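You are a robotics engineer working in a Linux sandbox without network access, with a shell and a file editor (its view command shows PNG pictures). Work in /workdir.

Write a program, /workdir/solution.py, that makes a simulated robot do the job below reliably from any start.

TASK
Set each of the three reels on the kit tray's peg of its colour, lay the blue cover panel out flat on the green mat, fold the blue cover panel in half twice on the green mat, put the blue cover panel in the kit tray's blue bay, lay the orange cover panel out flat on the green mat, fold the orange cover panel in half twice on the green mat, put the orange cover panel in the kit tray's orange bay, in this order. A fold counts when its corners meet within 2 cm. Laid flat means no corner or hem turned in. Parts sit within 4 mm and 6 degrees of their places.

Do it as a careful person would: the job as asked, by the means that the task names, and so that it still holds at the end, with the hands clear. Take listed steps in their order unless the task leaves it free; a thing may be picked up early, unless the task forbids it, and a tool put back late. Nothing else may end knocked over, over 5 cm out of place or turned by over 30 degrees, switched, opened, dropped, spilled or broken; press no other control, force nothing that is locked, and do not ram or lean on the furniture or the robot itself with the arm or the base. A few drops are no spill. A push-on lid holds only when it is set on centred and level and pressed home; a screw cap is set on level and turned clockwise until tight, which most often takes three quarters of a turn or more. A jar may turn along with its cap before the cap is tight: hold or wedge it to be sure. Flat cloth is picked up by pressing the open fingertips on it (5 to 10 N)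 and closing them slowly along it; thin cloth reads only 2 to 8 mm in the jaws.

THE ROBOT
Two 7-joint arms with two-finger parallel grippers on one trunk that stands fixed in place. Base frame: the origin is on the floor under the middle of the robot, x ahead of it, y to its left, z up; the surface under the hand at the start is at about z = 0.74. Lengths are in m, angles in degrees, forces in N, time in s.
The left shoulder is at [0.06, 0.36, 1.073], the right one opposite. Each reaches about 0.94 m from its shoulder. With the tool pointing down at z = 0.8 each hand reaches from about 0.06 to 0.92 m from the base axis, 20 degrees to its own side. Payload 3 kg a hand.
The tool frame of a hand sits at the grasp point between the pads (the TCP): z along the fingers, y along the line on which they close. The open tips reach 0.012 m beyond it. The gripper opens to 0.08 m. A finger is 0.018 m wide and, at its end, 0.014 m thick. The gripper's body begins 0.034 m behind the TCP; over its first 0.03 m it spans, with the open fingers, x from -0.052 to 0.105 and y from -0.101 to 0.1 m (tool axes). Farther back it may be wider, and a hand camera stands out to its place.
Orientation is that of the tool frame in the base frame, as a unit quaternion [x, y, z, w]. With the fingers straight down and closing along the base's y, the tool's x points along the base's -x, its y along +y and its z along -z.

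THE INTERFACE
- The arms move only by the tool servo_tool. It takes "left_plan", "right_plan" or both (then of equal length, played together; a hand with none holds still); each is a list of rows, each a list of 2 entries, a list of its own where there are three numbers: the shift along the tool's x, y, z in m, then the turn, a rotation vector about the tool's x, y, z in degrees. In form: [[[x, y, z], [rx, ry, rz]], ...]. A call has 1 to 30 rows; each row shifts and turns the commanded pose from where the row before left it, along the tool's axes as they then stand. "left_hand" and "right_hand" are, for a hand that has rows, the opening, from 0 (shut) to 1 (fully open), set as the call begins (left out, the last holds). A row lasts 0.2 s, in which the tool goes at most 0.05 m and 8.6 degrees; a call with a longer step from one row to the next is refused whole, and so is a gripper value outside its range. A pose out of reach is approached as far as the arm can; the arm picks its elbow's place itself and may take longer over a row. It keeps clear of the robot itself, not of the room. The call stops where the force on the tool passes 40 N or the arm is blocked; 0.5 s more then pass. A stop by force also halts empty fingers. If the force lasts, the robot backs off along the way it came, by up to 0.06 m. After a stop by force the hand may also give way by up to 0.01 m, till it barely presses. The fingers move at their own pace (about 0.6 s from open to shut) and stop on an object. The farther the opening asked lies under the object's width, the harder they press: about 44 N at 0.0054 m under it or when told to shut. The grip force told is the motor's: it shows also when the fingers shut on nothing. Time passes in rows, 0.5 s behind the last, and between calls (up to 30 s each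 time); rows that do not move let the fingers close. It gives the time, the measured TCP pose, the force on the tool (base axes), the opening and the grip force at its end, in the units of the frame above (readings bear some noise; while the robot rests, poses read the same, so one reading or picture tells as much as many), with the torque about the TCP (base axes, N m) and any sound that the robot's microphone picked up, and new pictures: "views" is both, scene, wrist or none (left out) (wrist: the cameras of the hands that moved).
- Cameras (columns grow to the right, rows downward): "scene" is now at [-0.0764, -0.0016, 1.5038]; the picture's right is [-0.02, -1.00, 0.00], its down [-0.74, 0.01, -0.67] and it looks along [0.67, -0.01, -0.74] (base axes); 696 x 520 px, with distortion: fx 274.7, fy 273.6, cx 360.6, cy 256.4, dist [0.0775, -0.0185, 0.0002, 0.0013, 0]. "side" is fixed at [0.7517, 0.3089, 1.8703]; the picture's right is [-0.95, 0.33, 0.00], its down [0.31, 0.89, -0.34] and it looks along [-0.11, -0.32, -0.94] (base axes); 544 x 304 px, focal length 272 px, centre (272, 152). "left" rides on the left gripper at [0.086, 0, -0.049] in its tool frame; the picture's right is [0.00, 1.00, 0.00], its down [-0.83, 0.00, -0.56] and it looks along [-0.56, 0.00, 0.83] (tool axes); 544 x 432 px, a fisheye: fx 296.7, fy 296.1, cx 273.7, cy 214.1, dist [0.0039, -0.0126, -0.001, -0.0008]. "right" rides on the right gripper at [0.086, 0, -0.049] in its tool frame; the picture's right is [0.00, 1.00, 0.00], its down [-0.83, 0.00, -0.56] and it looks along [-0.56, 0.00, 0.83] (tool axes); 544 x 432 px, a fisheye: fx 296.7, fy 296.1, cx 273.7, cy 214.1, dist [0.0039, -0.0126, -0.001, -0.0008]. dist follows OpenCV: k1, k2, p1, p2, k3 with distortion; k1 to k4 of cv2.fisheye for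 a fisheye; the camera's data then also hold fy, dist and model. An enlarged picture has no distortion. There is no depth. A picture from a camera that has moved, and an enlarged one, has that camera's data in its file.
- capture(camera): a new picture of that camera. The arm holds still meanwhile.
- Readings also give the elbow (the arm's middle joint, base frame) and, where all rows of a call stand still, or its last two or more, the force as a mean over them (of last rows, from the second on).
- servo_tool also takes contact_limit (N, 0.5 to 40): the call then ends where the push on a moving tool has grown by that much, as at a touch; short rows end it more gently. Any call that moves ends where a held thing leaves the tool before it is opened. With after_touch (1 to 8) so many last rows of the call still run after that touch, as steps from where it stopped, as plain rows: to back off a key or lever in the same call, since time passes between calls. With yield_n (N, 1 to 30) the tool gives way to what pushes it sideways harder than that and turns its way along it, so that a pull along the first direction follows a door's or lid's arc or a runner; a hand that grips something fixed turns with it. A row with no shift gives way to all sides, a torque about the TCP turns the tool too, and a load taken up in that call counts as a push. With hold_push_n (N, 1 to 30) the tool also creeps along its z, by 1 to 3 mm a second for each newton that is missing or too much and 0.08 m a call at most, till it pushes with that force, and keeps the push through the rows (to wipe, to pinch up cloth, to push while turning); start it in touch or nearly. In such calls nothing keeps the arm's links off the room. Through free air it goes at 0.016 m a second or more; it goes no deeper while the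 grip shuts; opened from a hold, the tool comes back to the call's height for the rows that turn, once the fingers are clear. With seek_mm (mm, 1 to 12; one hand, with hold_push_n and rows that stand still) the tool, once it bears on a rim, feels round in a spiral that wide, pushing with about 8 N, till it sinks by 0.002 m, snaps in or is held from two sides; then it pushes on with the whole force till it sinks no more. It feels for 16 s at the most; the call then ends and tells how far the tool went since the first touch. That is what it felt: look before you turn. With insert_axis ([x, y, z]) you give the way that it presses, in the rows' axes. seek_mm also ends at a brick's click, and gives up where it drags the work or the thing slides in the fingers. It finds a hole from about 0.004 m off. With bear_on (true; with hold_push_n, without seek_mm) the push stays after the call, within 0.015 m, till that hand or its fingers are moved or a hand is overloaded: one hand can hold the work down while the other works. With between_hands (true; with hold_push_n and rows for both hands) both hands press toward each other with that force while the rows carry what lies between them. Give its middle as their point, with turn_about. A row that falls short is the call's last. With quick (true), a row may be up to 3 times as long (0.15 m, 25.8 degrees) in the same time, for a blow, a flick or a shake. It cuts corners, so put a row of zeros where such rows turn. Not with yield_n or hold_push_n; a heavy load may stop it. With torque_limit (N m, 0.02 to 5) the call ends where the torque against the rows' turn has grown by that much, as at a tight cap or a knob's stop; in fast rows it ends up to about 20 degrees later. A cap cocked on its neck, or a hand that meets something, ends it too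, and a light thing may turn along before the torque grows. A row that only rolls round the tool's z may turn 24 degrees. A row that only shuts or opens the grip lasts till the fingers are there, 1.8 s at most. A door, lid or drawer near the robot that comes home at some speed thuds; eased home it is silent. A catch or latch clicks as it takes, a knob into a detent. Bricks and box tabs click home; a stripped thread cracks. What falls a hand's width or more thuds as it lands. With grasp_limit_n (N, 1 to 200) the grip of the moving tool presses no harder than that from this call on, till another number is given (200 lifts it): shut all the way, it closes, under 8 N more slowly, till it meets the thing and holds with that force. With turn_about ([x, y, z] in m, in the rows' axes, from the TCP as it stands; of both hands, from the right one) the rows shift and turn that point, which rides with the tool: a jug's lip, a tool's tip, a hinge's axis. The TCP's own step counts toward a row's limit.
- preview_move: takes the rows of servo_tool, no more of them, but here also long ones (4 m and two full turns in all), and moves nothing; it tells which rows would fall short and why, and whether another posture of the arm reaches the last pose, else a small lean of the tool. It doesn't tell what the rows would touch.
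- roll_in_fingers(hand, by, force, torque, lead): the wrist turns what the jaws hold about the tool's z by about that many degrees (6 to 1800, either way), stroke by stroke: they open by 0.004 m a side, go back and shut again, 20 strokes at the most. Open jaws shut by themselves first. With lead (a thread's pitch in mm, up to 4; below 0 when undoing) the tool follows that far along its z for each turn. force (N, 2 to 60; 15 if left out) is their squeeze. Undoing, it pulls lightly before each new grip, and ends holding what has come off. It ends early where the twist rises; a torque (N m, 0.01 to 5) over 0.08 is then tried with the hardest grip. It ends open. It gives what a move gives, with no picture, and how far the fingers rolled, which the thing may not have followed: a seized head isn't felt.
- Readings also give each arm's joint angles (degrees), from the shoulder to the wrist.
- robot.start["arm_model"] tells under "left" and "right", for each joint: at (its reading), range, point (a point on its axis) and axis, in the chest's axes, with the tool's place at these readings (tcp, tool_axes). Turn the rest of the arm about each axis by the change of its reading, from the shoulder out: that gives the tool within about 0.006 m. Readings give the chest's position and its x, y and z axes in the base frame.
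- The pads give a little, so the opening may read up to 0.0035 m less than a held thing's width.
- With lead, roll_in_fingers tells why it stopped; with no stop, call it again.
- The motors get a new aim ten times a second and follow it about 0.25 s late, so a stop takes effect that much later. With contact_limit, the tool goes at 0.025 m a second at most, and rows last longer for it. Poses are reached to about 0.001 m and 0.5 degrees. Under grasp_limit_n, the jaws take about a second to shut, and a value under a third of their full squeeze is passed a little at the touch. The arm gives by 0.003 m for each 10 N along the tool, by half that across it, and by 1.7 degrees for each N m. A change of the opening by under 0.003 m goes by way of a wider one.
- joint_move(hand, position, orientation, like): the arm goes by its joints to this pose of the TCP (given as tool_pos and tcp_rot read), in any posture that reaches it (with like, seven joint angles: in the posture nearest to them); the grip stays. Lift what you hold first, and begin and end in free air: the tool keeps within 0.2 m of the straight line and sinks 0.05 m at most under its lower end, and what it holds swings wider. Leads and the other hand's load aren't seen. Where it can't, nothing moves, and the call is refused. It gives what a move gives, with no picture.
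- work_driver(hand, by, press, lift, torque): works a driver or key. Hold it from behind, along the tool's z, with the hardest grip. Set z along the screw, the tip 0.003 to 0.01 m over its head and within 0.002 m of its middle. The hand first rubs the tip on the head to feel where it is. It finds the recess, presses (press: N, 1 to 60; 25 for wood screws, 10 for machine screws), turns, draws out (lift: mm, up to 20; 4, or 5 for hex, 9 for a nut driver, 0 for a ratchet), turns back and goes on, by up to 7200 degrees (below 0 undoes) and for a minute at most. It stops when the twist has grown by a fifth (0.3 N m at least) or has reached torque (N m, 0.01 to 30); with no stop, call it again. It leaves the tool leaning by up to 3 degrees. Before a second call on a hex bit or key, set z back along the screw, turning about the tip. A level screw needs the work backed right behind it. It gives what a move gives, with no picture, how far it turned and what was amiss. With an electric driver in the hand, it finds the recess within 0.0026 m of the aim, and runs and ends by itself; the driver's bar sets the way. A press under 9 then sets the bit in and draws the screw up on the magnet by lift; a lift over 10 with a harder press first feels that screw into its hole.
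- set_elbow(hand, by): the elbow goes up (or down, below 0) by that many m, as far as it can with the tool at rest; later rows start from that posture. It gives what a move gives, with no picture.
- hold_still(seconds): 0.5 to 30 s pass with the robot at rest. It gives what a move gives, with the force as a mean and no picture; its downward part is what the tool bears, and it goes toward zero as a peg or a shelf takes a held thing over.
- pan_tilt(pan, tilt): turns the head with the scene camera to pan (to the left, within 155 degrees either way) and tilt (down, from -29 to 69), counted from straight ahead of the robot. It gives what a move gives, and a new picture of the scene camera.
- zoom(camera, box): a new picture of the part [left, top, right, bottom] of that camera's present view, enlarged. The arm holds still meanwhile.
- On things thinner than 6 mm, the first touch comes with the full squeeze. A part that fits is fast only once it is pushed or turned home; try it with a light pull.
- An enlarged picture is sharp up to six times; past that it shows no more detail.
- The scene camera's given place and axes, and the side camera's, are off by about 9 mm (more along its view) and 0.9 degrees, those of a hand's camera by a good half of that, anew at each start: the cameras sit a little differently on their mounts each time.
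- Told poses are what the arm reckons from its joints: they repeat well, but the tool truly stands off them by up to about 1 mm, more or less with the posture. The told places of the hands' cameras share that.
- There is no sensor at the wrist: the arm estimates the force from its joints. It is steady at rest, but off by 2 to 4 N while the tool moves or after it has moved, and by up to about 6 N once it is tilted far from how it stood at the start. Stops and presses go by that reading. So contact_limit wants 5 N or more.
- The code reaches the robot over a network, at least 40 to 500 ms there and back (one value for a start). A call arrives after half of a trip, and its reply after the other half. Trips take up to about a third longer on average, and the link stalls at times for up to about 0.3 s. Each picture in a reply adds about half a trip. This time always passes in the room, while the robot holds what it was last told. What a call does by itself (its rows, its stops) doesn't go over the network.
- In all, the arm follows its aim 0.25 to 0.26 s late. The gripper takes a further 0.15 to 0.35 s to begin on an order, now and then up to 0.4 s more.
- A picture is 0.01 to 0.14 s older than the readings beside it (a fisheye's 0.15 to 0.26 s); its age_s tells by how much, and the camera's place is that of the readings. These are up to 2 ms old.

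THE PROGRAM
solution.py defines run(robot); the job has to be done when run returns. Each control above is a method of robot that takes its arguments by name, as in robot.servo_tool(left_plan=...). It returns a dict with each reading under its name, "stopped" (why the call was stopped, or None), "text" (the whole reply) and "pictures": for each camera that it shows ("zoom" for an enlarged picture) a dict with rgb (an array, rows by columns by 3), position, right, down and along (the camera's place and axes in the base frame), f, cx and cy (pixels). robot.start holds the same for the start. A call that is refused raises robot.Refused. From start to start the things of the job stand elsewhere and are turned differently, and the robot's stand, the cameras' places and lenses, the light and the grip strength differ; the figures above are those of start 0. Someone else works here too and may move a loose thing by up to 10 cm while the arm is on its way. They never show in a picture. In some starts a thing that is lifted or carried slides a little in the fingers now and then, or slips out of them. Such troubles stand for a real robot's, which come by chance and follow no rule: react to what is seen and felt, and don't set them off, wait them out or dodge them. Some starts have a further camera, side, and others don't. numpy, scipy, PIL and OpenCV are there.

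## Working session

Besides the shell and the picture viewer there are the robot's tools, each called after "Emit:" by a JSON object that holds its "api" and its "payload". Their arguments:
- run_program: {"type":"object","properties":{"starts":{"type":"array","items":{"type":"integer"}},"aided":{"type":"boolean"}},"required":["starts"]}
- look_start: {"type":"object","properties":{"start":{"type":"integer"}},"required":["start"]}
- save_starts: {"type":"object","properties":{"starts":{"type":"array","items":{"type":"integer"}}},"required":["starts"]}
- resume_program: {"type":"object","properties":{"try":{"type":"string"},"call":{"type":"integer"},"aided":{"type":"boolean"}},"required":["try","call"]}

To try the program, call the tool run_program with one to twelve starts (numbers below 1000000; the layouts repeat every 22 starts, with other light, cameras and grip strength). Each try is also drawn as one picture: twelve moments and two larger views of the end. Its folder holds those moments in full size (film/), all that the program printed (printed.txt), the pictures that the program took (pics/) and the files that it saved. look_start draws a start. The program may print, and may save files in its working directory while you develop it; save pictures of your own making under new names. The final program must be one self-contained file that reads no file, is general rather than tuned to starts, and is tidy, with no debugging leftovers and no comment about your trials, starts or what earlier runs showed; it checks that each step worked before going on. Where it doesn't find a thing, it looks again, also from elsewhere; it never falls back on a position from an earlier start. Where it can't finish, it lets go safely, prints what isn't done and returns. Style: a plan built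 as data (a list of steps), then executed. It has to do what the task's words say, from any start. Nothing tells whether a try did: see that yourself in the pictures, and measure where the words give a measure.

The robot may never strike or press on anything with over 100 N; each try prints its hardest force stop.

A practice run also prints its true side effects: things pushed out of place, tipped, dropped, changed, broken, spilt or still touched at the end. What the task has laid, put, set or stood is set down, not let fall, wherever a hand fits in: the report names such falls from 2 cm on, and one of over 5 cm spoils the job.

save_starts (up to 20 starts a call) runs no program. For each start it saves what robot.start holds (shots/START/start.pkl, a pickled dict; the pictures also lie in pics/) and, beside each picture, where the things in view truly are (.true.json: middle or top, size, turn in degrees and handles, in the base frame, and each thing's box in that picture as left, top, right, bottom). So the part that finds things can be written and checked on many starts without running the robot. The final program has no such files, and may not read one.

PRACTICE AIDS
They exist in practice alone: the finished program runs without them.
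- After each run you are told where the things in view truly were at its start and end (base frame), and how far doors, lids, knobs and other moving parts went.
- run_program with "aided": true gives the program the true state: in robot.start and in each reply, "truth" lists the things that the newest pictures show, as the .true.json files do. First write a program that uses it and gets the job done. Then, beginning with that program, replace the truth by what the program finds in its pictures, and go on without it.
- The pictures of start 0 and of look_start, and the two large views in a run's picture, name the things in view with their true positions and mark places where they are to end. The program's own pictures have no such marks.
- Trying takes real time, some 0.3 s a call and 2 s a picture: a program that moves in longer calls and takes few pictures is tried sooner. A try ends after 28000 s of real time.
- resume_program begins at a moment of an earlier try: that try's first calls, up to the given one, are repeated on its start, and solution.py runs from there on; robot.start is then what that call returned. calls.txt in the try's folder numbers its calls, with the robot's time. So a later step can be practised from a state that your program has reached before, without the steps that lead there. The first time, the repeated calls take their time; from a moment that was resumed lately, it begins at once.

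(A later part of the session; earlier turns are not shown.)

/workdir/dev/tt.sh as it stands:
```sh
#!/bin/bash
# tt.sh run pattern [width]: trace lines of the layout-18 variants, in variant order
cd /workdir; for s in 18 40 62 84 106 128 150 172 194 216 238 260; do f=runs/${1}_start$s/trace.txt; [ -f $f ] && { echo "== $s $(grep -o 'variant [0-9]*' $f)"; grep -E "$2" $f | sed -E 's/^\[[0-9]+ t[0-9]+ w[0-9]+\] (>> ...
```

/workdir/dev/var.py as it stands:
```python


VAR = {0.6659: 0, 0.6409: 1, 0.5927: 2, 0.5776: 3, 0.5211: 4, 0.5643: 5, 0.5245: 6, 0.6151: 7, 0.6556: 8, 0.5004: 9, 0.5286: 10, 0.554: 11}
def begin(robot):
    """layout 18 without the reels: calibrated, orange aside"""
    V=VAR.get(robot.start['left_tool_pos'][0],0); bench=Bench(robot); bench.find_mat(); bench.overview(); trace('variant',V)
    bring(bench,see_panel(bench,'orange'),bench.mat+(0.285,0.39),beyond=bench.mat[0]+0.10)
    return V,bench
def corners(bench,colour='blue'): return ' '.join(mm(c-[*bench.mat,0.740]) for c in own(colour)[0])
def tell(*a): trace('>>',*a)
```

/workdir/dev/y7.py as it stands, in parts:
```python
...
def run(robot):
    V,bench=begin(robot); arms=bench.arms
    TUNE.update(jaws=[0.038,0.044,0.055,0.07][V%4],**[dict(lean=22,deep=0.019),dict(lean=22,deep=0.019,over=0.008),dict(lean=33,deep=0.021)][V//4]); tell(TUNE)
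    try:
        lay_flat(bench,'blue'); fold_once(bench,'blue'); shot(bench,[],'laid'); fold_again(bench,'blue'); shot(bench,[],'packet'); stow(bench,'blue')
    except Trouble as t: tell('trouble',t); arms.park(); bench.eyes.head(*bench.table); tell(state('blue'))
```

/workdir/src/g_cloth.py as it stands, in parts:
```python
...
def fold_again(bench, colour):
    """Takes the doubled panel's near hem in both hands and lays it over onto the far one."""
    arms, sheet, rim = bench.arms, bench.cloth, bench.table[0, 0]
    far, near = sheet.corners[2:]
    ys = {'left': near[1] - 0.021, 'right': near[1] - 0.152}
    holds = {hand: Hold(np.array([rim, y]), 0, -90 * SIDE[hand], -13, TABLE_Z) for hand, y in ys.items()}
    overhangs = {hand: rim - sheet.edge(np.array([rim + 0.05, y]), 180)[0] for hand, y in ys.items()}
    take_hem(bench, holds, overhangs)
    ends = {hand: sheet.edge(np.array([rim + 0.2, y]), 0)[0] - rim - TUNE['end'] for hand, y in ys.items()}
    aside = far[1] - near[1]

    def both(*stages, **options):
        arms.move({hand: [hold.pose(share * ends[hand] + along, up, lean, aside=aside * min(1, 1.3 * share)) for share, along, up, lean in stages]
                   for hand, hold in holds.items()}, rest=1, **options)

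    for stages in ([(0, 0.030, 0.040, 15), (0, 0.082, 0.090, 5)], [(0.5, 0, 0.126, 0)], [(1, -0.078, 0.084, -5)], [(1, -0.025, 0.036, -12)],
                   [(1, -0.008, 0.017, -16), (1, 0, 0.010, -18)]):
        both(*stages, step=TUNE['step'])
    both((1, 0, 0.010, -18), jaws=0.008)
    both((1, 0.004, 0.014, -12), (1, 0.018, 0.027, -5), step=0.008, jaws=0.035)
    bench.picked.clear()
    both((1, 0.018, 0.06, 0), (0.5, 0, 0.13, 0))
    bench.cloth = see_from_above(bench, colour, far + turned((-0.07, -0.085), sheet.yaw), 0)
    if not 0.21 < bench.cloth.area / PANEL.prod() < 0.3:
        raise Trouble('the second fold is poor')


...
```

Emit:
{"api": "run_program", "payload": {"starts": [18,40,62,84,106,128,150,172,194,216,238,260], "aided": true}}

```text
start 18: the program ran to its end; ended at 118 s after 70 calls; force stops 0; side effects: none; picture: runs/069_start18/film.png
truly, at the start (base frame, m): kit tray middle [0.573, -0.461, 0.775], turned 93.0 degrees; orange thread reel middle [0.721, -0.237, 0.765], turned -95.0 degrees; blue thread reel middle [0.789, -0.08, 0.765], turned 156.0 degrees; elastic reel middle [0.707, -0.064, 0.757], turned -94.0 degrees; blue cover panel middle [0.401, 0.231, 0.738], its own corners [[0.272, 0.398, 0.693], [0.281, 0.058, 0.713], [0.547, 0.068, 0.742], [0.524, 0.409, 0.741]], 98% lying open; green mat top [0.49, -0.085, 0.742], turned -90.0 degrees; kit tray's blue bay top [0.688, -0.454, 0.744], turned 93.0 degrees; orange cover panel middle [0.664, 0.266, 0.741], its own corners [[0.789, 0.074, 0.74], [0.827, 0.413, 0.74], [0.548, 0.452, 0.741], [0.51, 0.113, 0.743]], 100% lying open; kit tray's orange bay top [0.458, -0.467, 0.744], turned 93.0 degrees
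truly, at the end (base frame, m): kit tray middle [0.573, -0.461, 0.775], turned 93.0 degrees; orange thread reel middle [0.721, -0.237, 0.765], turned -95.0 degrees; blue thread reel middle [0.789, -0.08, 0.765], turned 156.0 degrees; elastic reel middle [0.707, -0.064, 0.757], turned -94.0 degrees; blue cover panel middle [0.427, -0.043, 0.743], its own corners [[0.278, 0.041, 0.736], [0.285, 0.035, 0.736], [0.566, 0.039, 0.742], [0.559, 0.038, 0.743]], 52% lying open; green mat top [0.49, -0.085, 0.742], turned -90.0 degrees; kit tray's blue bay top [0.688, -0.454, 0.744], turned 93.0 degrees; orange cover panel middle [0.77, 0.305, 0.74], its own corners [[0.923, 0.134, 0.74], [0.909, 0.475, 0.74], [0.627, 0.471, 0.741], [0.641, 0.131, 0.74]], 100% lying open; kit tray's orange bay top [0.458, -0.467, 0.744], turned 93.0 degrees
truly, parts that move: top grey cabinet drawer slides from 0 (shut) to 315 (open) mm: 0 at the start, 0 to 0 on the way, 0 at the end

start 40: the program ran to its end; ended at 120 s after 68 calls; force stops 0; side effects: none; picture: runs/069_start40/film.png
truly, at the start (base frame, m): kit tray middle [0.573, -0.461, 0.775], turned 93.0 degrees; orange thread reel middle [0.721, -0.237, 0.765], turned -95.0 degrees; blue thread reel middle [0.789, -0.08, 0.765], turned 156.0 degrees; elastic reel middle [0.707, -0.064, 0.757], turned -94.0 degrees; blue cover panel middle [0.401, 0.231, 0.738], its own corners [[0.272, 0.398, 0.693], [0.281, 0.058, 0.713], [0.547, 0.068, 0.742], [0.524, 0.409, 0.741]], 98% lying open; green mat top [0.49, -0.085, 0.742], turned -90.0 degrees; kit tray's blue bay top [0.688, -0.454, 0.744], turned 93.0 degrees; orange cover panel middle [0.664, 0.266, 0.741], its own corners [[0.789,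 0.074, 0.74], [0.827, 0.413, 0.74], [0.548, 0.452, 0.741], [0.51, 0.113, 0.743]], 100% lying open; kit tray's orange bay top [0.458, -0.467, 0.744], turned 93.0 degrees
truly, at the end (base frame, m): kit tray middle [0.573, -0.461, 0.775], turned 93.0 degrees; orange thread reel middle [0.721, -0.237, 0.765], turned -95.0 degrees; blue thread reel middle [0.789, -0.08, 0.765], turned 156.0 degrees; elastic reel middle [0.707, -0.064, 0.757], turned -94.0 degrees; blue cover panel middle [0.425, -0.042, 0.743], its own corners [[0.276, 0.042, 0.734], [0.284, 0.037, 0.735], [0.565, 0.039, 0.742], [0.557, 0.039, 0.744]], 53% lying open; green mat top [0.49, -0.085, 0.742], turned -90.0 degrees; kit tray's blue bay top [0.688, -0.454, 0.744], turned 93.0 degrees; orange cover panel middle [0.771, 0.304, 0.74], its own corners [[0.923, 0.131, 0.74], [0.911, 0.473, 0.74], [0.629, 0.47, 0.741], [0.641, 0.13, 0.74]], 100% lying open; kit tray's orange bay top [0.458, -0.467, 0.744], turned 93.0 degrees
truly, parts that move: top grey cabinet drawer slides from 0 (shut) to 315 (open) mm: 0 at the start, 0 to 0 on the way, 0 at the end

start 62: the program ran to its end; ended at 119 s after 70 calls; force stops 0; side effects: none; picture: runs/069_start62/film.png
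truly, at the start (base frame, m): kit tray middle [0.573, -0.461, 0.775], turned 93.0 degrees; orange thread reel middle [0.721, -0.237, 0.765], turned -95.0 degrees; blue thread reel middle [0.789, -0.08, 0.765], turned 156.0 degrees; elastic reel middle [0.707, -0.064, 0.757], turned -94.0 degrees; blue cover panel middle [0.401, 0.231, 0.738], its own corners [[0.272, 0.398, 0.693], [0.281, 0.058, 0.713], [0.547, 0.068, 0.742], [0.524, 0.409, 0.741]], 98% lying open; green mat top [0.49, -0.085, 0.742], turned -90.0 degrees; kit tray's blue bay top [0.688, -0.454, 0.744], turned 93.0 degrees; orange cover panel middle [0.664, 0.266, 0.741], its own corners [[0.789, 0.074, 0.74], [0.827, 0.413, 0.74], [0.548, 0.452, 0.741], [0.51, 0.113, 0.743]], 100% lying open; kit tray's orange bay top [0.458, -0.467, 0.744], turned 93.0 degrees
truly, at the end (base frame, m): kit tray middle [0.573, -0.461, 0.775], turned 93.0 degrees; orange thread reel middle [0.721, -0.237, 0.765], turned -95.0 degrees; blue thread reel middle [0.789, -0.08, 0.765], turned 156.0 degrees; elastic reel middle [0.707, -0.064, 0.757], turned -94.0 degrees; blue cover panel middle [0.427, -0.042, 0.743], its own corners [[0.279, 0.043, 0.736], [0.286, 0.037, 0.737], [0.568, 0.039, 0.742], [0.561, 0.038, 0.744]], 53% lying open; green mat top [0.49, -0.085, 0.742], turned -90.0 degrees; kit tray's blue bay top [0.688, -0.454, 0.744], turned 93.0 degrees; orange cover panel middle [0.771, 0.305, 0.74], its own corners [[0.92, 0.131, 0.74], [0.912, 0.473, 0.74], [0.63, 0.473, 0.741], [0.638, 0.133, 0.74]], 100% lying open; kit tray's orange bay top [0.458, -0.467, 0.744], turned 93.0 degrees
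truly, parts that move: top grey cabinet drawer slides from 0 (shut) to 315 (open) mm: 0 at the start, 0 to 0 on the way, 0 at the end

start 84: the program ran to its end; ended at 125 s after 67 calls; force stops 0; side effects: none; picture: runs/069_start84/film.png
truly, at the start (base frame, m): kit tray middle [0.573, -0.461, 0.775], turned 93.0 degrees; orange thread reel middle [0.721, -0.237, 0.765], turned -95.0 degrees; blue thread reel middle [0.789, -0.08, 0.765], turned 156.0 degrees; elastic reel middle [0.707, -0.064, 0.757], turned -94.0 degrees; blue cover panel middle [0.401, 0.231, 0.738], its own corners [[0.272, 0.398, 0.693], [0.281, 0.058, 0.713], [0.547, 0.068, 0.742], [0.524, 0.409, 0.741]], 98% lying open; green mat top [0.49, -0.085, 0.742], turned -90.0 degrees; kit tray's blue bay top [0.688, -0.454, 0.744], turned 93.0 degrees; orange cover panel middle [0.664, 0.266, 0.741], its own corners [[0.789, 0.074, 0.74], [0.827, 0.413, 0.74], [0.548, 0.452, 0.741], [0.51, 0.113, 0.743]], 100% lying open; kit tray's orange bay top [0.458, -0.467, 0.744], turned 93.0 degrees
truly, at the end (base frame, m): kit tray middle [0.573, -0.461, 0.775], turned 93.0 degrees; orange thread reel middle [0.721, -0.237, 0.765], turned -95.0 degrees; blue thread reel middle [0.789, -0.08, 0.765], turned 156.0 degrees; elastic reel middle [0.707, -0.064, 0.757], turned -94.0 degrees; blue cover panel middle [0.426, -0.055, 0.744], its own corners [[0.278, 0.028, 0.735], [0.284, 0.022, 0.736], [0.566, 0.026, 0.742], [0.559, 0.025, 0.744]], 49% lying open; green mat top [0.49, -0.085, 0.742], turned -90.0 degrees; kit tray's blue bay top [0.688, -0.454, 0.744], turned 93.0 degrees; orange cover panel middle [0.77, 0.304, 0.74], its own corners [[0.922,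 0.131, 0.74], [0.91, 0.473, 0.74], [0.628, 0.471, 0.741], [0.64, 0.13, 0.74]], 100% lying open; kit tray's orange bay top [0.458, -0.467, 0.744], turned 93.0 degrees
truly, parts that move: top grey cabinet drawer slides from 0 (shut) to 315 (open) mm: 0 at the start, 0 to 0 on the way, 0 at the end

start 106: the program ran to its end; ended at 150 s after 68 calls; force stops 0; side effects: none; picture: runs/069_start106/film.png
truly, at the start (base frame, m): kit tray middle [0.573, -0.461, 0.775], turned 93.0 degrees; orange thread reel middle [0.721, -0.237, 0.765], turned -95.0 degrees; blue thread reel middle [0.789, -0.08, 0.765], turned 156.0 degrees; elastic reel middle [0.707, -0.064, 0.757], turned -94.0 degrees; blue cover panel middle [0.401, 0.231, 0.738], its own corners [[0.272, 0.398, 0.693], [0.281, 0.058, 0.713], [0.547, 0.068, 0.742], [0.524, 0.409, 0.741]], 98% lying open; green mat top [0.49, -0.085, 0.742], turned -90.0 degrees; kit tray's blue bay top [0.688, -0.454, 0.744], turned 93.0 degrees; orange cover panel middle [0.664, 0.266, 0.741], its own corners [[0.789, 0.074, 0.74], [0.827, 0.413, 0.74], [0.548, 0.452, 0.741], [0.51, 0.113, 0.743]], 100% lying open; kit tray's orange bay top [0.458, -0.467, 0.744], turned 93.0 degrees
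truly, at the end (base frame, m): kit tray middle [0.573, -0.461, 0.775], turned 93.0 degrees; orange thread reel middle [0.721, -0.237, 0.765], turned -95.0 degrees; blue thread reel middle [0.789, -0.08, 0.765], turned 156.0 degrees; elastic reel middle [0.707, -0.064, 0.757], turned -94.0 degrees; blue cover panel middle [0.431, -0.042, 0.743], its own corners [[0.282, 0.042, 0.738], [0.289, 0.037, 0.739], [0.57, 0.039, 0.742], [0.563, 0.039, 0.743]], 53% lying open; green mat top [0.49, -0.085, 0.742], turned -90.0 degrees; kit tray's blue bay top [0.688, -0.454, 0.744], turned 93.0 degrees; orange cover panel middle [0.767, 0.306, 0.74], its own corners [[0.912, 0.128, 0.74], [0.913, 0.469, 0.74], [0.632, 0.478, 0.741], [0.63, 0.138, 0.74]], 100% lying open; kit tray's orange bay top [0.458, -0.467, 0.744], turned 93.0 degrees
truly, parts that move: top grey cabinet drawer slides from 0 (shut) to 315 (open) mm: 0 at the start, 0 to 0 on the way, 0 at the end

start 128: the program ran to its end; ended at 118 s after 67 calls; force stops 0; side effects: none; picture: runs/069_start128/film.png
truly, at the start (base frame, m): kit tray middle [0.573, -0.461, 0.775], turned 93.0 degrees; orange thread reel middle [0.721, -0.237, 0.765], turned -95.0 degrees; blue thread reel middle [0.789, -0.08, 0.765], turned 156.0 degrees; elastic reel middle [0.707, -0.064, 0.757], turned -94.0 degrees; blue cover panel middle [0.401, 0.231, 0.738], its own corners [[0.272, 0.398, 0.693], [0.281, 0.058, 0.713], [0.547, 0.068, 0.742], [0.524, 0.409, 0.741]], 98% lying open; green mat top [0.49, -0.085, 0.742], turned -90.0 degrees; kit tray's blue bay top [0.688, -0.454, 0.744], turned 93.0 degrees; orange cover panel middle [0.664, 0.266, 0.741], its own corners [[0.789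, 0.074, 0.74], [0.827, 0.413, 0.74], [0.548, 0.452, 0.741], [0.51, 0.113, 0.743]], 100% lying open; kit tray's orange bay top [0.458, -0.467, 0.744], turned 93.0 degrees
truly, at the end (base frame, m): kit tray middle [0.573, -0.461, 0.775], turned 93.0 degrees; orange thread reel middle [0.721, -0.237, 0.765], turned -95.0 degrees; blue thread reel middle [0.789, -0.08, 0.765], turned 156.0 degrees; elastic reel middle [0.707, -0.064, 0.757], turned -94.0 degrees; blue cover panel middle [0.432, -0.042, 0.743], its own corners [[0.283, 0.042, 0.74], [0.289, 0.035, 0.74], [0.571, 0.039, 0.742], [0.565, 0.039, 0.743]], 53% lying open; green mat top [0.49, -0.085, 0.742], turned -90.0 degrees; kit tray's blue bay top [0.688, -0.454, 0.744], turned 93.0 degrees; orange cover panel middle [0.771, 0.303, 0.74], its own corners [[0.923, 0.131, 0.74], [0.91, 0.473, 0.74], [0.628, 0.469, 0.741], [0.641, 0.129, 0.74]], 100% lying open; kit tray's orange bay top [0.458, -0.467, 0.744], turned 93.0 degrees
truly, parts that move: top grey cabinet drawer slides from 0 (shut) to 315 (open) mm: 0 at the start, 0 to 0 on the way, 0 at the end

start 150: the program ran to its end; ended at 121 s after 68 calls; force stops 0; side effects: none; picture: runs/069_start150/film.png
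truly, at the start (base frame, m): kit tray middle [0.573, -0.46, 0.775], turned 93.0 degrees; orange thread reel middle [0.721, -0.237, 0.765], turned -95.0 degrees; blue thread reel middle [0.789, -0.08, 0.765], turned 156.0 degrees; elastic reel middle [0.707, -0.064, 0.757], turned -94.0 degrees; blue cover panel middle [0.401, 0.231, 0.738], its own corners [[0.272, 0.398, 0.693], [0.281, 0.058, 0.713], [0.547, 0.069, 0.742], [0.524, 0.409, 0.741]], 98% lying open; green mat top [0.49, -0.085, 0.742], turned -90.0 degrees; kit tray's blue bay top [0.689, -0.454, 0.744], turned 93.0 degrees; orange cover panel middle [0.664, 0.266, 0.741], its own corners [[0.789, 0.074, 0.74], [0.827, 0.413, 0.74], [0.547, 0.452, 0.741], [0.51, 0.113, 0.743]], 100% lying open; kit tray's orange bay top [0.458, -0.467, 0.744], turned 93.0 degrees
truly, at the end (base frame, m): kit tray middle [0.573, -0.46, 0.775], turned 93.0 degrees; orange thread reel middle [0.721, -0.237, 0.765], turned -95.0 degrees; blue thread reel middle [0.789, -0.08, 0.765], turned 156.0 degrees; elastic reel middle [0.707, -0.064, 0.757], turned -94.0 degrees; blue cover panel middle [0.436, -0.047, 0.744], its own corners [[0.291, 0.043, 0.741], [0.299, 0.037, 0.74], [0.581, 0.027, 0.742], [0.571, 0.025, 0.745]], 51% lying open; green mat top [0.49, -0.085, 0.742], turned -90.0 degrees; kit tray's blue bay top [0.689, -0.454, 0.744], turned 93.0 degrees; orange cover panel middle [0.772, 0.304, 0.74], its own corners [[0.924, 0.131, 0.74], [0.912, 0.473, 0.74], [0.629, 0.47, 0.741], [0.642, 0.13, 0.74]], 100% lying open; kit tray's orange bay top [0.458, -0.467, 0.744], turned 93.0 degrees
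truly, parts that move: top grey cabinet drawer slides from 0 (shut) to 315 (open) mm: 0 at the start, 0 to 0 on the way, 0 at the end

start 172: the program ran to its end; ended at 135 s after 71 calls; force stops 0; side effects: none; picture: runs/069_start172/film.png
truly, at the start (base frame, m): kit tray middle [0.573, -0.461, 0.775], turned 93.0 degrees; orange thread reel middle [0.721, -0.237, 0.765], turned -95.0 degrees; blue thread reel middle [0.789, -0.08, 0.765], turned 156.0 degrees; elastic reel middle [0.707, -0.064, 0.757], turned -94.0 degrees; blue cover panel middle [0.401, 0.231, 0.738], its own corners [[0.272, 0.398, 0.693], [0.281, 0.058, 0.713], [0.547, 0.068, 0.742], [0.524, 0.409, 0.741]], 98% lying open; green mat top [0.49, -0.085, 0.742], turned -90.0 degrees; kit tray's blue bay top [0.688, -0.454, 0.744], turned 93.0 degrees; orange cover panel middle [0.664, 0.266, 0.741], its own corners [[0.789, 0.074, 0.74], [0.827, 0.413, 0.74], [0.548, 0.452, 0.741], [0.51, 0.113, 0.743]], 100% lying open; kit tray's orange bay top [0.458, -0.467, 0.744], turned 93.0 degrees
truly, at the end (base frame, m): kit tray middle [0.573, -0.461, 0.775], turned 93.0 degrees; orange thread reel middle [0.721, -0.237, 0.765], turned -95.0 degrees; blue thread reel middle [0.789, -0.08, 0.765], turned 156.0 degrees; elastic reel middle [0.707, -0.064, 0.757], turned -94.0 degrees; blue cover panel middle [0.429, -0.055, 0.743], its own corners [[0.28, 0.028, 0.737], [0.287, 0.023, 0.738], [0.569, 0.028, 0.742], [0.562, 0.027, 0.744]], 52% lying open; green mat top [0.49, -0.085, 0.742], turned -90.0 degrees; kit tray's blue bay top [0.688, -0.454, 0.744], turned 93.0 degrees; orange cover panel middle [0.771, 0.304, 0.74], its own corners [[0.923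, 0.131, 0.74], [0.911, 0.473, 0.74], [0.628, 0.47, 0.741], [0.641, 0.13, 0.74]], 100% lying open; kit tray's orange bay top [0.458, -0.467, 0.744], turned 93.0 degrees
truly, parts that move: top grey cabinet drawer slides from 0 (shut) to 315 (open) mm: 0 at the start, 0 to 0 on the way, 0 at the end

start 194: the program ran to its end; ended at 130 s after 68 calls; force stops 0; side effects: none; picture: runs/069_start194/film.png
truly, at the start (base frame, m): kit tray middle [0.573, -0.46, 0.775], turned 93.0 degrees; orange thread reel middle [0.721, -0.237, 0.765], turned -95.0 degrees; blue thread reel middle [0.789, -0.08, 0.765], turned 156.0 degrees; elastic reel middle [0.707, -0.064, 0.757], turned -94.0 degrees; blue cover panel middle [0.401, 0.231, 0.738], its own corners [[0.272, 0.398, 0.693], [0.281, 0.058, 0.713], [0.547, 0.069, 0.742], [0.524, 0.409, 0.741]], 98% lying open; green mat top [0.49, -0.085, 0.742], turned -90.0 degrees; kit tray's blue bay top [0.689, -0.454, 0.744], turned 93.0 degrees; orange cover panel middle [0.664, 0.266, 0.741], its own corners [[0.789, 0.074, 0.74], [0.827, 0.413, 0.74], [0.547, 0.452, 0.741], [0.51, 0.113, 0.743]], 100% lying open; kit tray's orange bay top [0.458, -0.467, 0.744], turned 93.0 degrees
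truly, at the end (base frame, m): kit tray middle [0.573, -0.46, 0.775], turned 93.0 degrees; orange thread reel middle [0.721, -0.237, 0.765], turned -95.0 degrees; blue thread reel middle [0.789, -0.08, 0.765], turned 156.0 degrees; elastic reel middle [0.707, -0.064, 0.757], turned -94.0 degrees; blue cover panel middle [0.427, -0.043, 0.743], its own corners [[0.279, 0.042, 0.735], [0.286, 0.037, 0.737], [0.567, 0.038, 0.742], [0.56, 0.038, 0.745]], 53% lying open; green mat top [0.49, -0.085, 0.742], turned -90.0 degrees; kit tray's blue bay top [0.689, -0.454, 0.744], turned 93.0 degrees; orange cover panel middle [0.771, 0.304, 0.74], its own corners [[0.921, 0.131, 0.74], [0.912, 0.472, 0.74], [0.63, 0.472, 0.741], [0.639, 0.132, 0.74]], 100% lying open; kit tray's orange bay top [0.458, -0.467, 0.744], turned 93.0 degrees
truly, parts that move: top grey cabinet drawer slides from 0 (shut) to 315 (open) mm: 0 at the start, 0 to 0 on the way, 0 at the end

start 216: the program ran to its end; ended at 118 s after 69 calls; force stops 0; side effects: none; picture: runs/069_start216/film.png
truly, at the start (base frame, m): kit tray middle [0.573, -0.461, 0.775], turned 93.0 degrees; orange thread reel middle [0.721, -0.237, 0.765], turned -95.0 degrees; blue thread reel middle [0.789, -0.08, 0.765], turned 156.0 degrees; elastic reel middle [0.707, -0.064, 0.757], turned -94.0 degrees; blue cover panel middle [0.401, 0.231, 0.738], its own corners [[0.272, 0.398, 0.693], [0.281, 0.058, 0.713], [0.547, 0.068, 0.742], [0.524, 0.409, 0.741]], 98% lying open; green mat top [0.49, -0.085, 0.742], turned -90.0 degrees; kit tray's blue bay top [0.688, -0.454, 0.744], turned 93.0 degrees; orange cover panel middle [0.664, 0.266, 0.741], its own corners [[0.789,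 0.074, 0.74], [0.827, 0.413, 0.74], [0.548, 0.452, 0.741], [0.51, 0.113, 0.743]], 100% lying open; kit tray's orange bay top [0.458, -0.467, 0.744], turned 93.0 degrees
truly, at the end (base frame, m): kit tray middle [0.573, -0.461, 0.775], turned 93.0 degrees; orange thread reel middle [0.721, -0.237, 0.765], turned -95.0 degrees; blue thread reel middle [0.789, -0.08, 0.765], turned 156.0 degrees; elastic reel middle [0.707, -0.064, 0.757], turned -94.0 degrees; blue cover panel middle [0.426, -0.043, 0.743], its own corners [[0.278, 0.041, 0.736], [0.285, 0.037, 0.736], [0.566, 0.038, 0.742], [0.559, 0.038, 0.744]], 53% lying open; green mat top [0.49, -0.085, 0.742], turned -90.0 degrees; kit tray's blue bay top [0.688, -0.454, 0.744], turned 93.0 degrees; orange cover panel middle [0.771, 0.303, 0.74], its own corners [[0.92, 0.129, 0.74], [0.913, 0.47, 0.74], [0.631, 0.472, 0.741], [0.638, 0.132, 0.74]], 100% lying open; kit tray's orange bay top [0.458, -0.467, 0.744], turned 93.0 degrees
truly, parts that move: top grey cabinet drawer slides from 0 (shut) to 315 (open) mm: 0 at the start, 0 to 0 on the way, 0 at the end

start 238: the program ran to its end; ended at 123 s after 69 calls; force stops 0; side effects: none; picture: runs/069_start238/film.png
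truly, at the start (base frame, m): kit tray middle [0.573, -0.461, 0.775], turned 93.0 degrees; orange thread reel middle [0.721, -0.237, 0.765], turned -95.0 degrees; blue thread reel middle [0.789, -0.08, 0.765], turned 156.0 degrees; elastic reel middle [0.707, -0.064, 0.757], turned -94.0 degrees; blue cover panel middle [0.401, 0.231, 0.738], its own corners [[0.272, 0.398, 0.693], [0.281, 0.058, 0.713], [0.547, 0.068, 0.742], [0.524, 0.409, 0.741]], 98% lying open; green mat top [0.49, -0.085, 0.742], turned -90.0 degrees; kit tray's blue bay top [0.688, -0.454, 0.744], turned 93.0 degrees; orange cover panel middle [0.664, 0.266, 0.741], its own corners [[0.789, 0.074, 0.74], [0.827, 0.413, 0.74], [0.548, 0.452, 0.741], [0.51, 0.113, 0.743]], 100% lying open; kit tray's orange bay top [0.458, -0.467, 0.744], turned 93.0 degrees
truly, at the end (base frame, m): kit tray middle [0.573, -0.461, 0.775], turned 93.0 degrees; orange thread reel middle [0.721, -0.237, 0.765], turned -95.0 degrees; blue thread reel middle [0.789, -0.08, 0.765], turned 156.0 degrees; elastic reel middle [0.707, -0.064, 0.757], turned -94.0 degrees; blue cover panel middle [0.427, -0.043, 0.743], its own corners [[0.279, 0.042, 0.736], [0.287, 0.037, 0.736], [0.568, 0.037, 0.743], [0.56, 0.038, 0.745]], 53% lying open; green mat top [0.49, -0.085, 0.742], turned -90.0 degrees; kit tray's blue bay top [0.688, -0.454, 0.744], turned 93.0 degrees; orange cover panel middle [0.772, 0.302, 0.74], its own corners [[0.923, 0.13, 0.74], [0.911, 0.471, 0.74], [0.629, 0.469, 0.741], [0.641, 0.129, 0.74]], 100% lying open; kit tray's orange bay top [0.458, -0.467, 0.744], turned 93.0 degrees
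truly, parts that move: top grey cabinet drawer slides from 0 (shut) to 315 (open) mm: 0 at the start, 0 to 0 on the way, 0 at the end

start 260: the program ran to its end; ended at 147 s after 71 calls; force stops 0; side effects: none; picture: runs/069_start260/film.png
truly, at the start (base frame, m): kit tray middle [0.573, -0.461, 0.775], turned 93.0 degrees; orange thread reel middle [0.721, -0.237, 0.765], turned -95.0 degrees; blue thread reel middle [0.789, -0.08, 0.765], turned 156.0 degrees; elastic reel middle [0.707, -0.064, 0.757], turned -94.0 degrees; blue cover panel middle [0.401, 0.231, 0.738], its own corners [[0.272, 0.398, 0.693], [0.281, 0.058, 0.713], [0.547, 0.068, 0.742], [0.524, 0.409, 0.741]], 98% lying open; green mat top [0.49, -0.085, 0.742], turned -90.0 degrees; kit tray's blue bay top [0.688, -0.454, 0.744], turned 93.0 degrees; orange cover panel middle [0.664, 0.266, 0.741], its own corners [[0.789, 0.074, 0.74], [0.827, 0.413, 0.74], [0.548, 0.452, 0.741], [0.51, 0.113, 0.743]], 100% lying open; kit tray's orange bay top [0.458, -0.467, 0.744], turned 93.0 degrees
truly, at the end (base frame, m): kit tray middle [0.573, -0.461, 0.775], turned 93.0 degrees; orange thread reel middle [0.721, -0.237, 0.765], turned -95.0 degrees; blue thread reel middle [0.789, -0.08, 0.765], turned 156.0 degrees; elastic reel middle [0.707, -0.064, 0.757], turned -94.0 degrees; blue cover panel middle [0.426, -0.056, 0.743], its own corners [[0.278, 0.028, 0.736], [0.285, 0.024, 0.736], [0.566, 0.026, 0.742], [0.56, 0.024, 0.745]], 52% lying open; green mat top [0.49, -0.085, 0.742], turned -90.0 degrees; kit tray's blue bay top [0.688, -0.454, 0.744], turned 93.0 degrees; orange cover panel middle [0.77, 0.304, 0.74], its own corners [[0.922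, 0.132, 0.74], [0.909, 0.473, 0.74], [0.627, 0.47, 0.741], [0.64, 0.13, 0.74]], 100% lying open; kit tray's orange bay top [0.458, -0.467, 0.744], turned 93.0 degrees
truly, parts that move: top grey cabinet drawer slides from 0 (shut) to 315 (open) mm: 0 at the start, 0 to 0 on the way, 0 at the end
```

```bash
cd /workdir; dev/tt.sh 069 "gather|above blue|risen|shut|overh|trouble|STOP|SHORT|MOVE|peel" 200 | sed -E 's/ y-?[0-9]+ r0\.[0-9]+//g; s/above blue @[^|]*\|//'
```

```text
== 18 variant 0
gather -1,-15 1,14 0,15 1,-15 top 14 aim -2,1
 H near -7,6 far -7,-1 ang 0.8 top12
SHORT _move2 oached as far as the arm can: row 10 (row 10: the arm would meet the other arm; short by 0.005 m and 0.0 degrees) right_tool_pos: [0.4305, 0.0269, 0.9415] right_tcp_rot: [-0.69, 0.69, -0.
MOVE the left hand fell short of [ 3.30e-01  6.90e-02  8.74e-01 -9.00e+01 -1.30e+01  0.00e+00]  time_s: 112.6 left_tool_pos: [0.355, 0.1386, 0.9217] left_tcp_rot: [0.656, 0.749, -0.06, 0.068] left_ft_
trouble the left hand fell short of [ 3.30e-01  6.90e-02  8.74e-01 -9.00e+01 -1.30e+01  0.00e+00]
== 40 variant 1
gather 0,-15 -2,14 0,16 2,-14 top 14 aim 2,2
 H near -8,5 far -8,0 ang 0.4 top13
SHORT _move2 oached as far as the arm can: row 10 (row 10: the arm would meet the other arm; short by 0.011 m and 1.0 degrees) right_tool_pos: [0.4308, 0.0275, 0.9408] right_tcp_rot: [0.691, -0.69, 0.
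MOVE the left hand fell short of [ 3.31e-01  7.10e-02  8.74e-01 -9.00e+01 -1.30e+01  0.00e+00]  time_s: 114.4 left_tool_pos: [0.3594, 0.1448, 0.926] left_tcp_rot: [0.649, 0.755, -0.057, 0.071] left_ft
trouble the left hand fell short of [ 3.31e-01  7.10e-02  8.74e-01 -9.00e+01 -1.30e+01  0.00e+00]
== 62 variant 2
gather -4,-19 1,17 1,18 -2,-14 top 15 aim -1,1
 H near -7,6 far -7,-1 ang 0.4 top13
SHORT _move2 oached as far as the arm can: row 10 (row 10: the arm would meet the other arm; short by 0.011 m and 1.0 degrees) right_tool_pos: [0.4308, 0.0275, 0.9414] right_tcp_rot: [0.691, -0.69, 0.
MOVE the left hand fell short of [ 3.30e-01  7.10e-02  8.74e-01 -9.00e+01 -1.30e+01  0.00e+00]  time_s: 113.8 left_tool_pos: [0.3577, 0.1449, 0.9268] left_tcp_rot: [0.651, 0.754, -0.059, 0.07] left_ft
trouble the left hand fell short of [ 3.30e-01  7.10e-02  8.74e-01 -9.00e+01 -1.30e+01  0.00e+00]
== 84 variant 3
gather -2,-30 0,30 0,31 0,-27 top 19 aim -1,2
 H near -6,6 far -7,-1 ang 0.8 top25
SHORT _move2 oached as far as the arm can: row 10 (row 10: the arm would meet the other arm; short by 0.019 m and 2.0 degrees) right_tool_pos: [0.4316, 0.0268, 0.9412] right_tcp_rot: [-0.689, 0.692, -
MOVE the left hand fell short of [ 3.31e-01  5.70e-02  8.74e-01 -9.00e+01 -1.30e+01  0.00e+00]  time_s: 119.3 left_tool_pos: [0.3622, 0.1386, 0.9315] left_tcp_rot: [0.646, 0.759, -0.058, 0.067] left_f
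trouble the left hand fell short of [ 3.31e-01  5.70e-02  8.74e-01 -9.00e+01 -1.30e+01  0.00e+00]
== 106 variant 4
gather -1,-13 1,17 1,17 0,-12 top 14 aim 1,3
 H near -7,5 far -7,0 ang 0.4 top13
SHORT _move2 oached as far as the arm can: row 10 (row 10: the arm would meet the other arm; short by 0.004 m and 0.0 degrees) right_tool_pos: [0.4341, 0.0277, 0.9412] right_tcp_rot: [-0.69, 0.691, -0
MOVE the left hand fell short of [ 3.30e-01  7.30e-02  8.74e-01 -9.00e+01 -1.30e+01  0.00e+00]  time_s: 141.8 left_tool_pos: [0.3576, 0.1417, 0.9209] left_tcp_rot: [0.653, 0.752, -0.057, 0.07] left_ft
trouble the left hand fell short of [ 3.30e-01  7.30e-02  8.74e-01 -9.00e+01 -1.30e+01  0.00e+00]
== 128 variant 5
gather -3,-17 1,16 1,17 -2,-13 top 14 aim 0,3
 H near -6,7 far -6,0 ang 0.8 top13
SHORT _move2 oached as far as the arm can: row 10 (row 10: the arm would meet the other arm; short by 0.005 m and 0.0 degrees) right_tool_pos: [0.4354, 0.0273, 0.9412] right_tcp_rot: [-0.691, 0.691, -
MOVE the left hand fell short of [ 3.30e-01  7.30e-02  8.74e-01 -9.00e+01 -1.30e+01  0.00e+00]  time_s: 112.7 left_tool_pos: [0.3551, 0.1432, 0.9226] left_tcp_rot: [0.655, 0.75, -0.059, 0.067] left_ft
trouble the left hand fell short of [ 3.30e-01  7.30e-02  8.74e-01 -9.00e+01 -1.30e+01  0.00e+00]
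== 150 variant 6
gather 2,-19 9,17 9,33 5,-26 top 19 aim 1,3
 H near -8,6 far -10,-2 ang -2.0 top23
SHORT _move2 oached as far as the arm can: row 11 (row 11: the arm would meet the other arm; short by 0.042 m and 4.0 degrees) right_tool_pos: [0.4362, 0.0271, 0.9416] right_tcp_rot: [-0.69, 0.69, -0.
MOVE the left hand fell short of [ 3.31e-01  7.50e-02  8.74e-01 -9.00e+01 -1.30e+01  0.00e+00]  time_s: 115.6 left_tool_pos: [0.3556, 0.1427, 0.9211] left_tcp_rot: [0.656, 0.749, -0.061, 0.071] left_f
trouble the left hand fell short of [ 3.31e-01  7.50e-02  8.74e-01 -9.00e+01 -1.30e+01  0.00e+00]
== 172 variant 7
gather -2,-31 1,29 1,32 -1,-27 top 27 aim -1,2
 H near -7,5 far -7,-1 ang 1.0 top15
SHORT _move2 oached as far as the arm can: row 10 (row 10: the arm would meet the other arm; short by 0.025 m and 2.0 degrees) right_tool_pos: [0.4373, 0.0272, 0.9413] right_tcp_rot: [0.691, -0.69, 0.
MOVE the left hand fell short of [ 3.33e-01  5.70e-02  8.74e-01 -9.00e+01 -1.30e+01  0.00e+00]  time_s: 128.7 left_tool_pos: [0.3626, 0.1452, 0.9339] left_tcp_rot: [0.643, 0.76, -0.057, 0.068] left_ft
trouble the left hand fell short of [ 3.33e-01  5.70e-02  8.74e-01 -9.00e+01 -1.30e+01  0.00e+00]
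== 194 variant 8
gather -2,-15 0,16 0,16 -1,-14 top 14 aim -0,2
 H near -7,5 far -7,0 ang 0.2 top12
SHORT _move2 oached as far as the arm can: row 10 (row 10: the arm would meet the other arm; short by 0.004 m and 0.0 degrees) right_tool_pos: [0.4304, 0.0274, 0.9414] right_tcp_rot: [0.691, -0.69, 0.
MOVE the left hand fell short of [ 3.30e-01  7.00e-02  8.74e-01 -9.00e+01 -1.30e+01  0.00e+00]  time_s: 123.7 left_tool_pos: [0.3565, 0.1389, 0.9225] left_tcp_rot: [0.653, 0.752, -0.059, 0.07] left_ft
trouble the left hand fell short of [ 3.30e-01  7.00e-02  8.74e-01 -9.00e+01 -1.30e+01  0.00e+00]
== 216 variant 9
gather -3,-19 1,17 2,19 -2,-12 top 14 aim 1,3
 H near -7,4 far -7,0 ang 0.2 top12
SHORT _move2 oached as far as the arm can: row 11 (row 11: the arm would meet the other arm; short by 0.042 m and 4.0 degrees) right_tool_pos: [0.4306, 0.0271, 0.9411] right_tcp_rot: [-0.689, 0.692, -
MOVE the left hand fell short of [ 3.30e-01  7.30e-02  8.74e-01 -9.00e+01 -1.30e+01  0.00e+00]  time_s: 112.2 left_tool_pos: [0.3547, 0.1385, 0.92] left_tcp_rot: [0.658, 0.747, -0.063, 0.071] left_ft_
trouble the left hand fell short of [ 3.30e-01  7.30e-02  8.74e-01 -9.00e+01 -1.30e+01  0.00e+00]
== 238 variant 10
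gather 0,-14 1,17 2,21 2,-17 top 16 aim 0,2
 H near -8,5 far -8,1 ang 0.0 top13
SHORT _move2 oached as far as the arm can: row 10 (row 10: the arm would meet the other arm; short by 0.007 m and 1.0 degrees) right_tool_pos: [0.4306, 0.0274, 0.941] right_tcp_rot: [-0.69, 0.691, -0.
MOVE the left hand fell short of [ 3.30e-01  7.00e-02  8.74e-01 -9.00e+01 -1.30e+01  0.00e+00]  time_s: 117.5 left_tool_pos: [0.3567, 0.1406, 0.924] left_tcp_rot: [0.653, 0.752, -0.063, 0.07] left_ft_
trouble the left hand fell short of [ 3.30e-01  7.00e-02  8.74e-01 -9.00e+01 -1.30e+01  0.00e+00]
== 260 variant 11
gather -1,-30 -1,31 -1,31 1,-29 top 26 aim 2,4
 H near -7,4 far -6,-2 ang 0.4 top16
SHORT _move2 oached as far as the arm can: row 10 (row 10: the arm would meet the other arm; short by 0.016 m and 1.0 degrees) right_tool_pos: [0.431, 0.0274, 0.9413] right_tcp_rot: [0.691, -0.69, 0.1
MOVE the left hand fell short of [ 3.30e-01  5.80e-02  8.74e-01 -9.00e+01 -1.30e+01  0.00e+00]  time_s: 140.4 left_tool_pos: [0.3595, 0.1393, 0.9277] left_tcp_rot: [0.648, 0.756, -0.058, 0.069] left_f
trouble the left hand fell short of [ 3.30e-01  5.80e-02  8.74e-01 -9.00e+01 -1.30e+01  0.00e+00]
```

```bash
cd /workdir
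python3 - <<'E'
p='/workdir/src/g_cloth.py'; s=open(p).read()
s=s.replace("ys = {'left': near[1] - 0.021, 'right': near[1] - 0.152}","ys = {'right': near[1] - 0.152, 'left': near[1] - 0.021}")
open(p,'w').write(s)
p='/workdir/dev/y7.py'; s=open(p).read()
s=s.replace("jaws=[0.038,0.044,0.055,0.07][V%4]","jaws=[0.038,0.041][V//3%2]").replace("[V//4])","[V%3])")
open(p,'w').write(s)
E
dev/build.sh dev/hook.py dev/var.py dev/y7.py
```

```text
1257 solution.py
```

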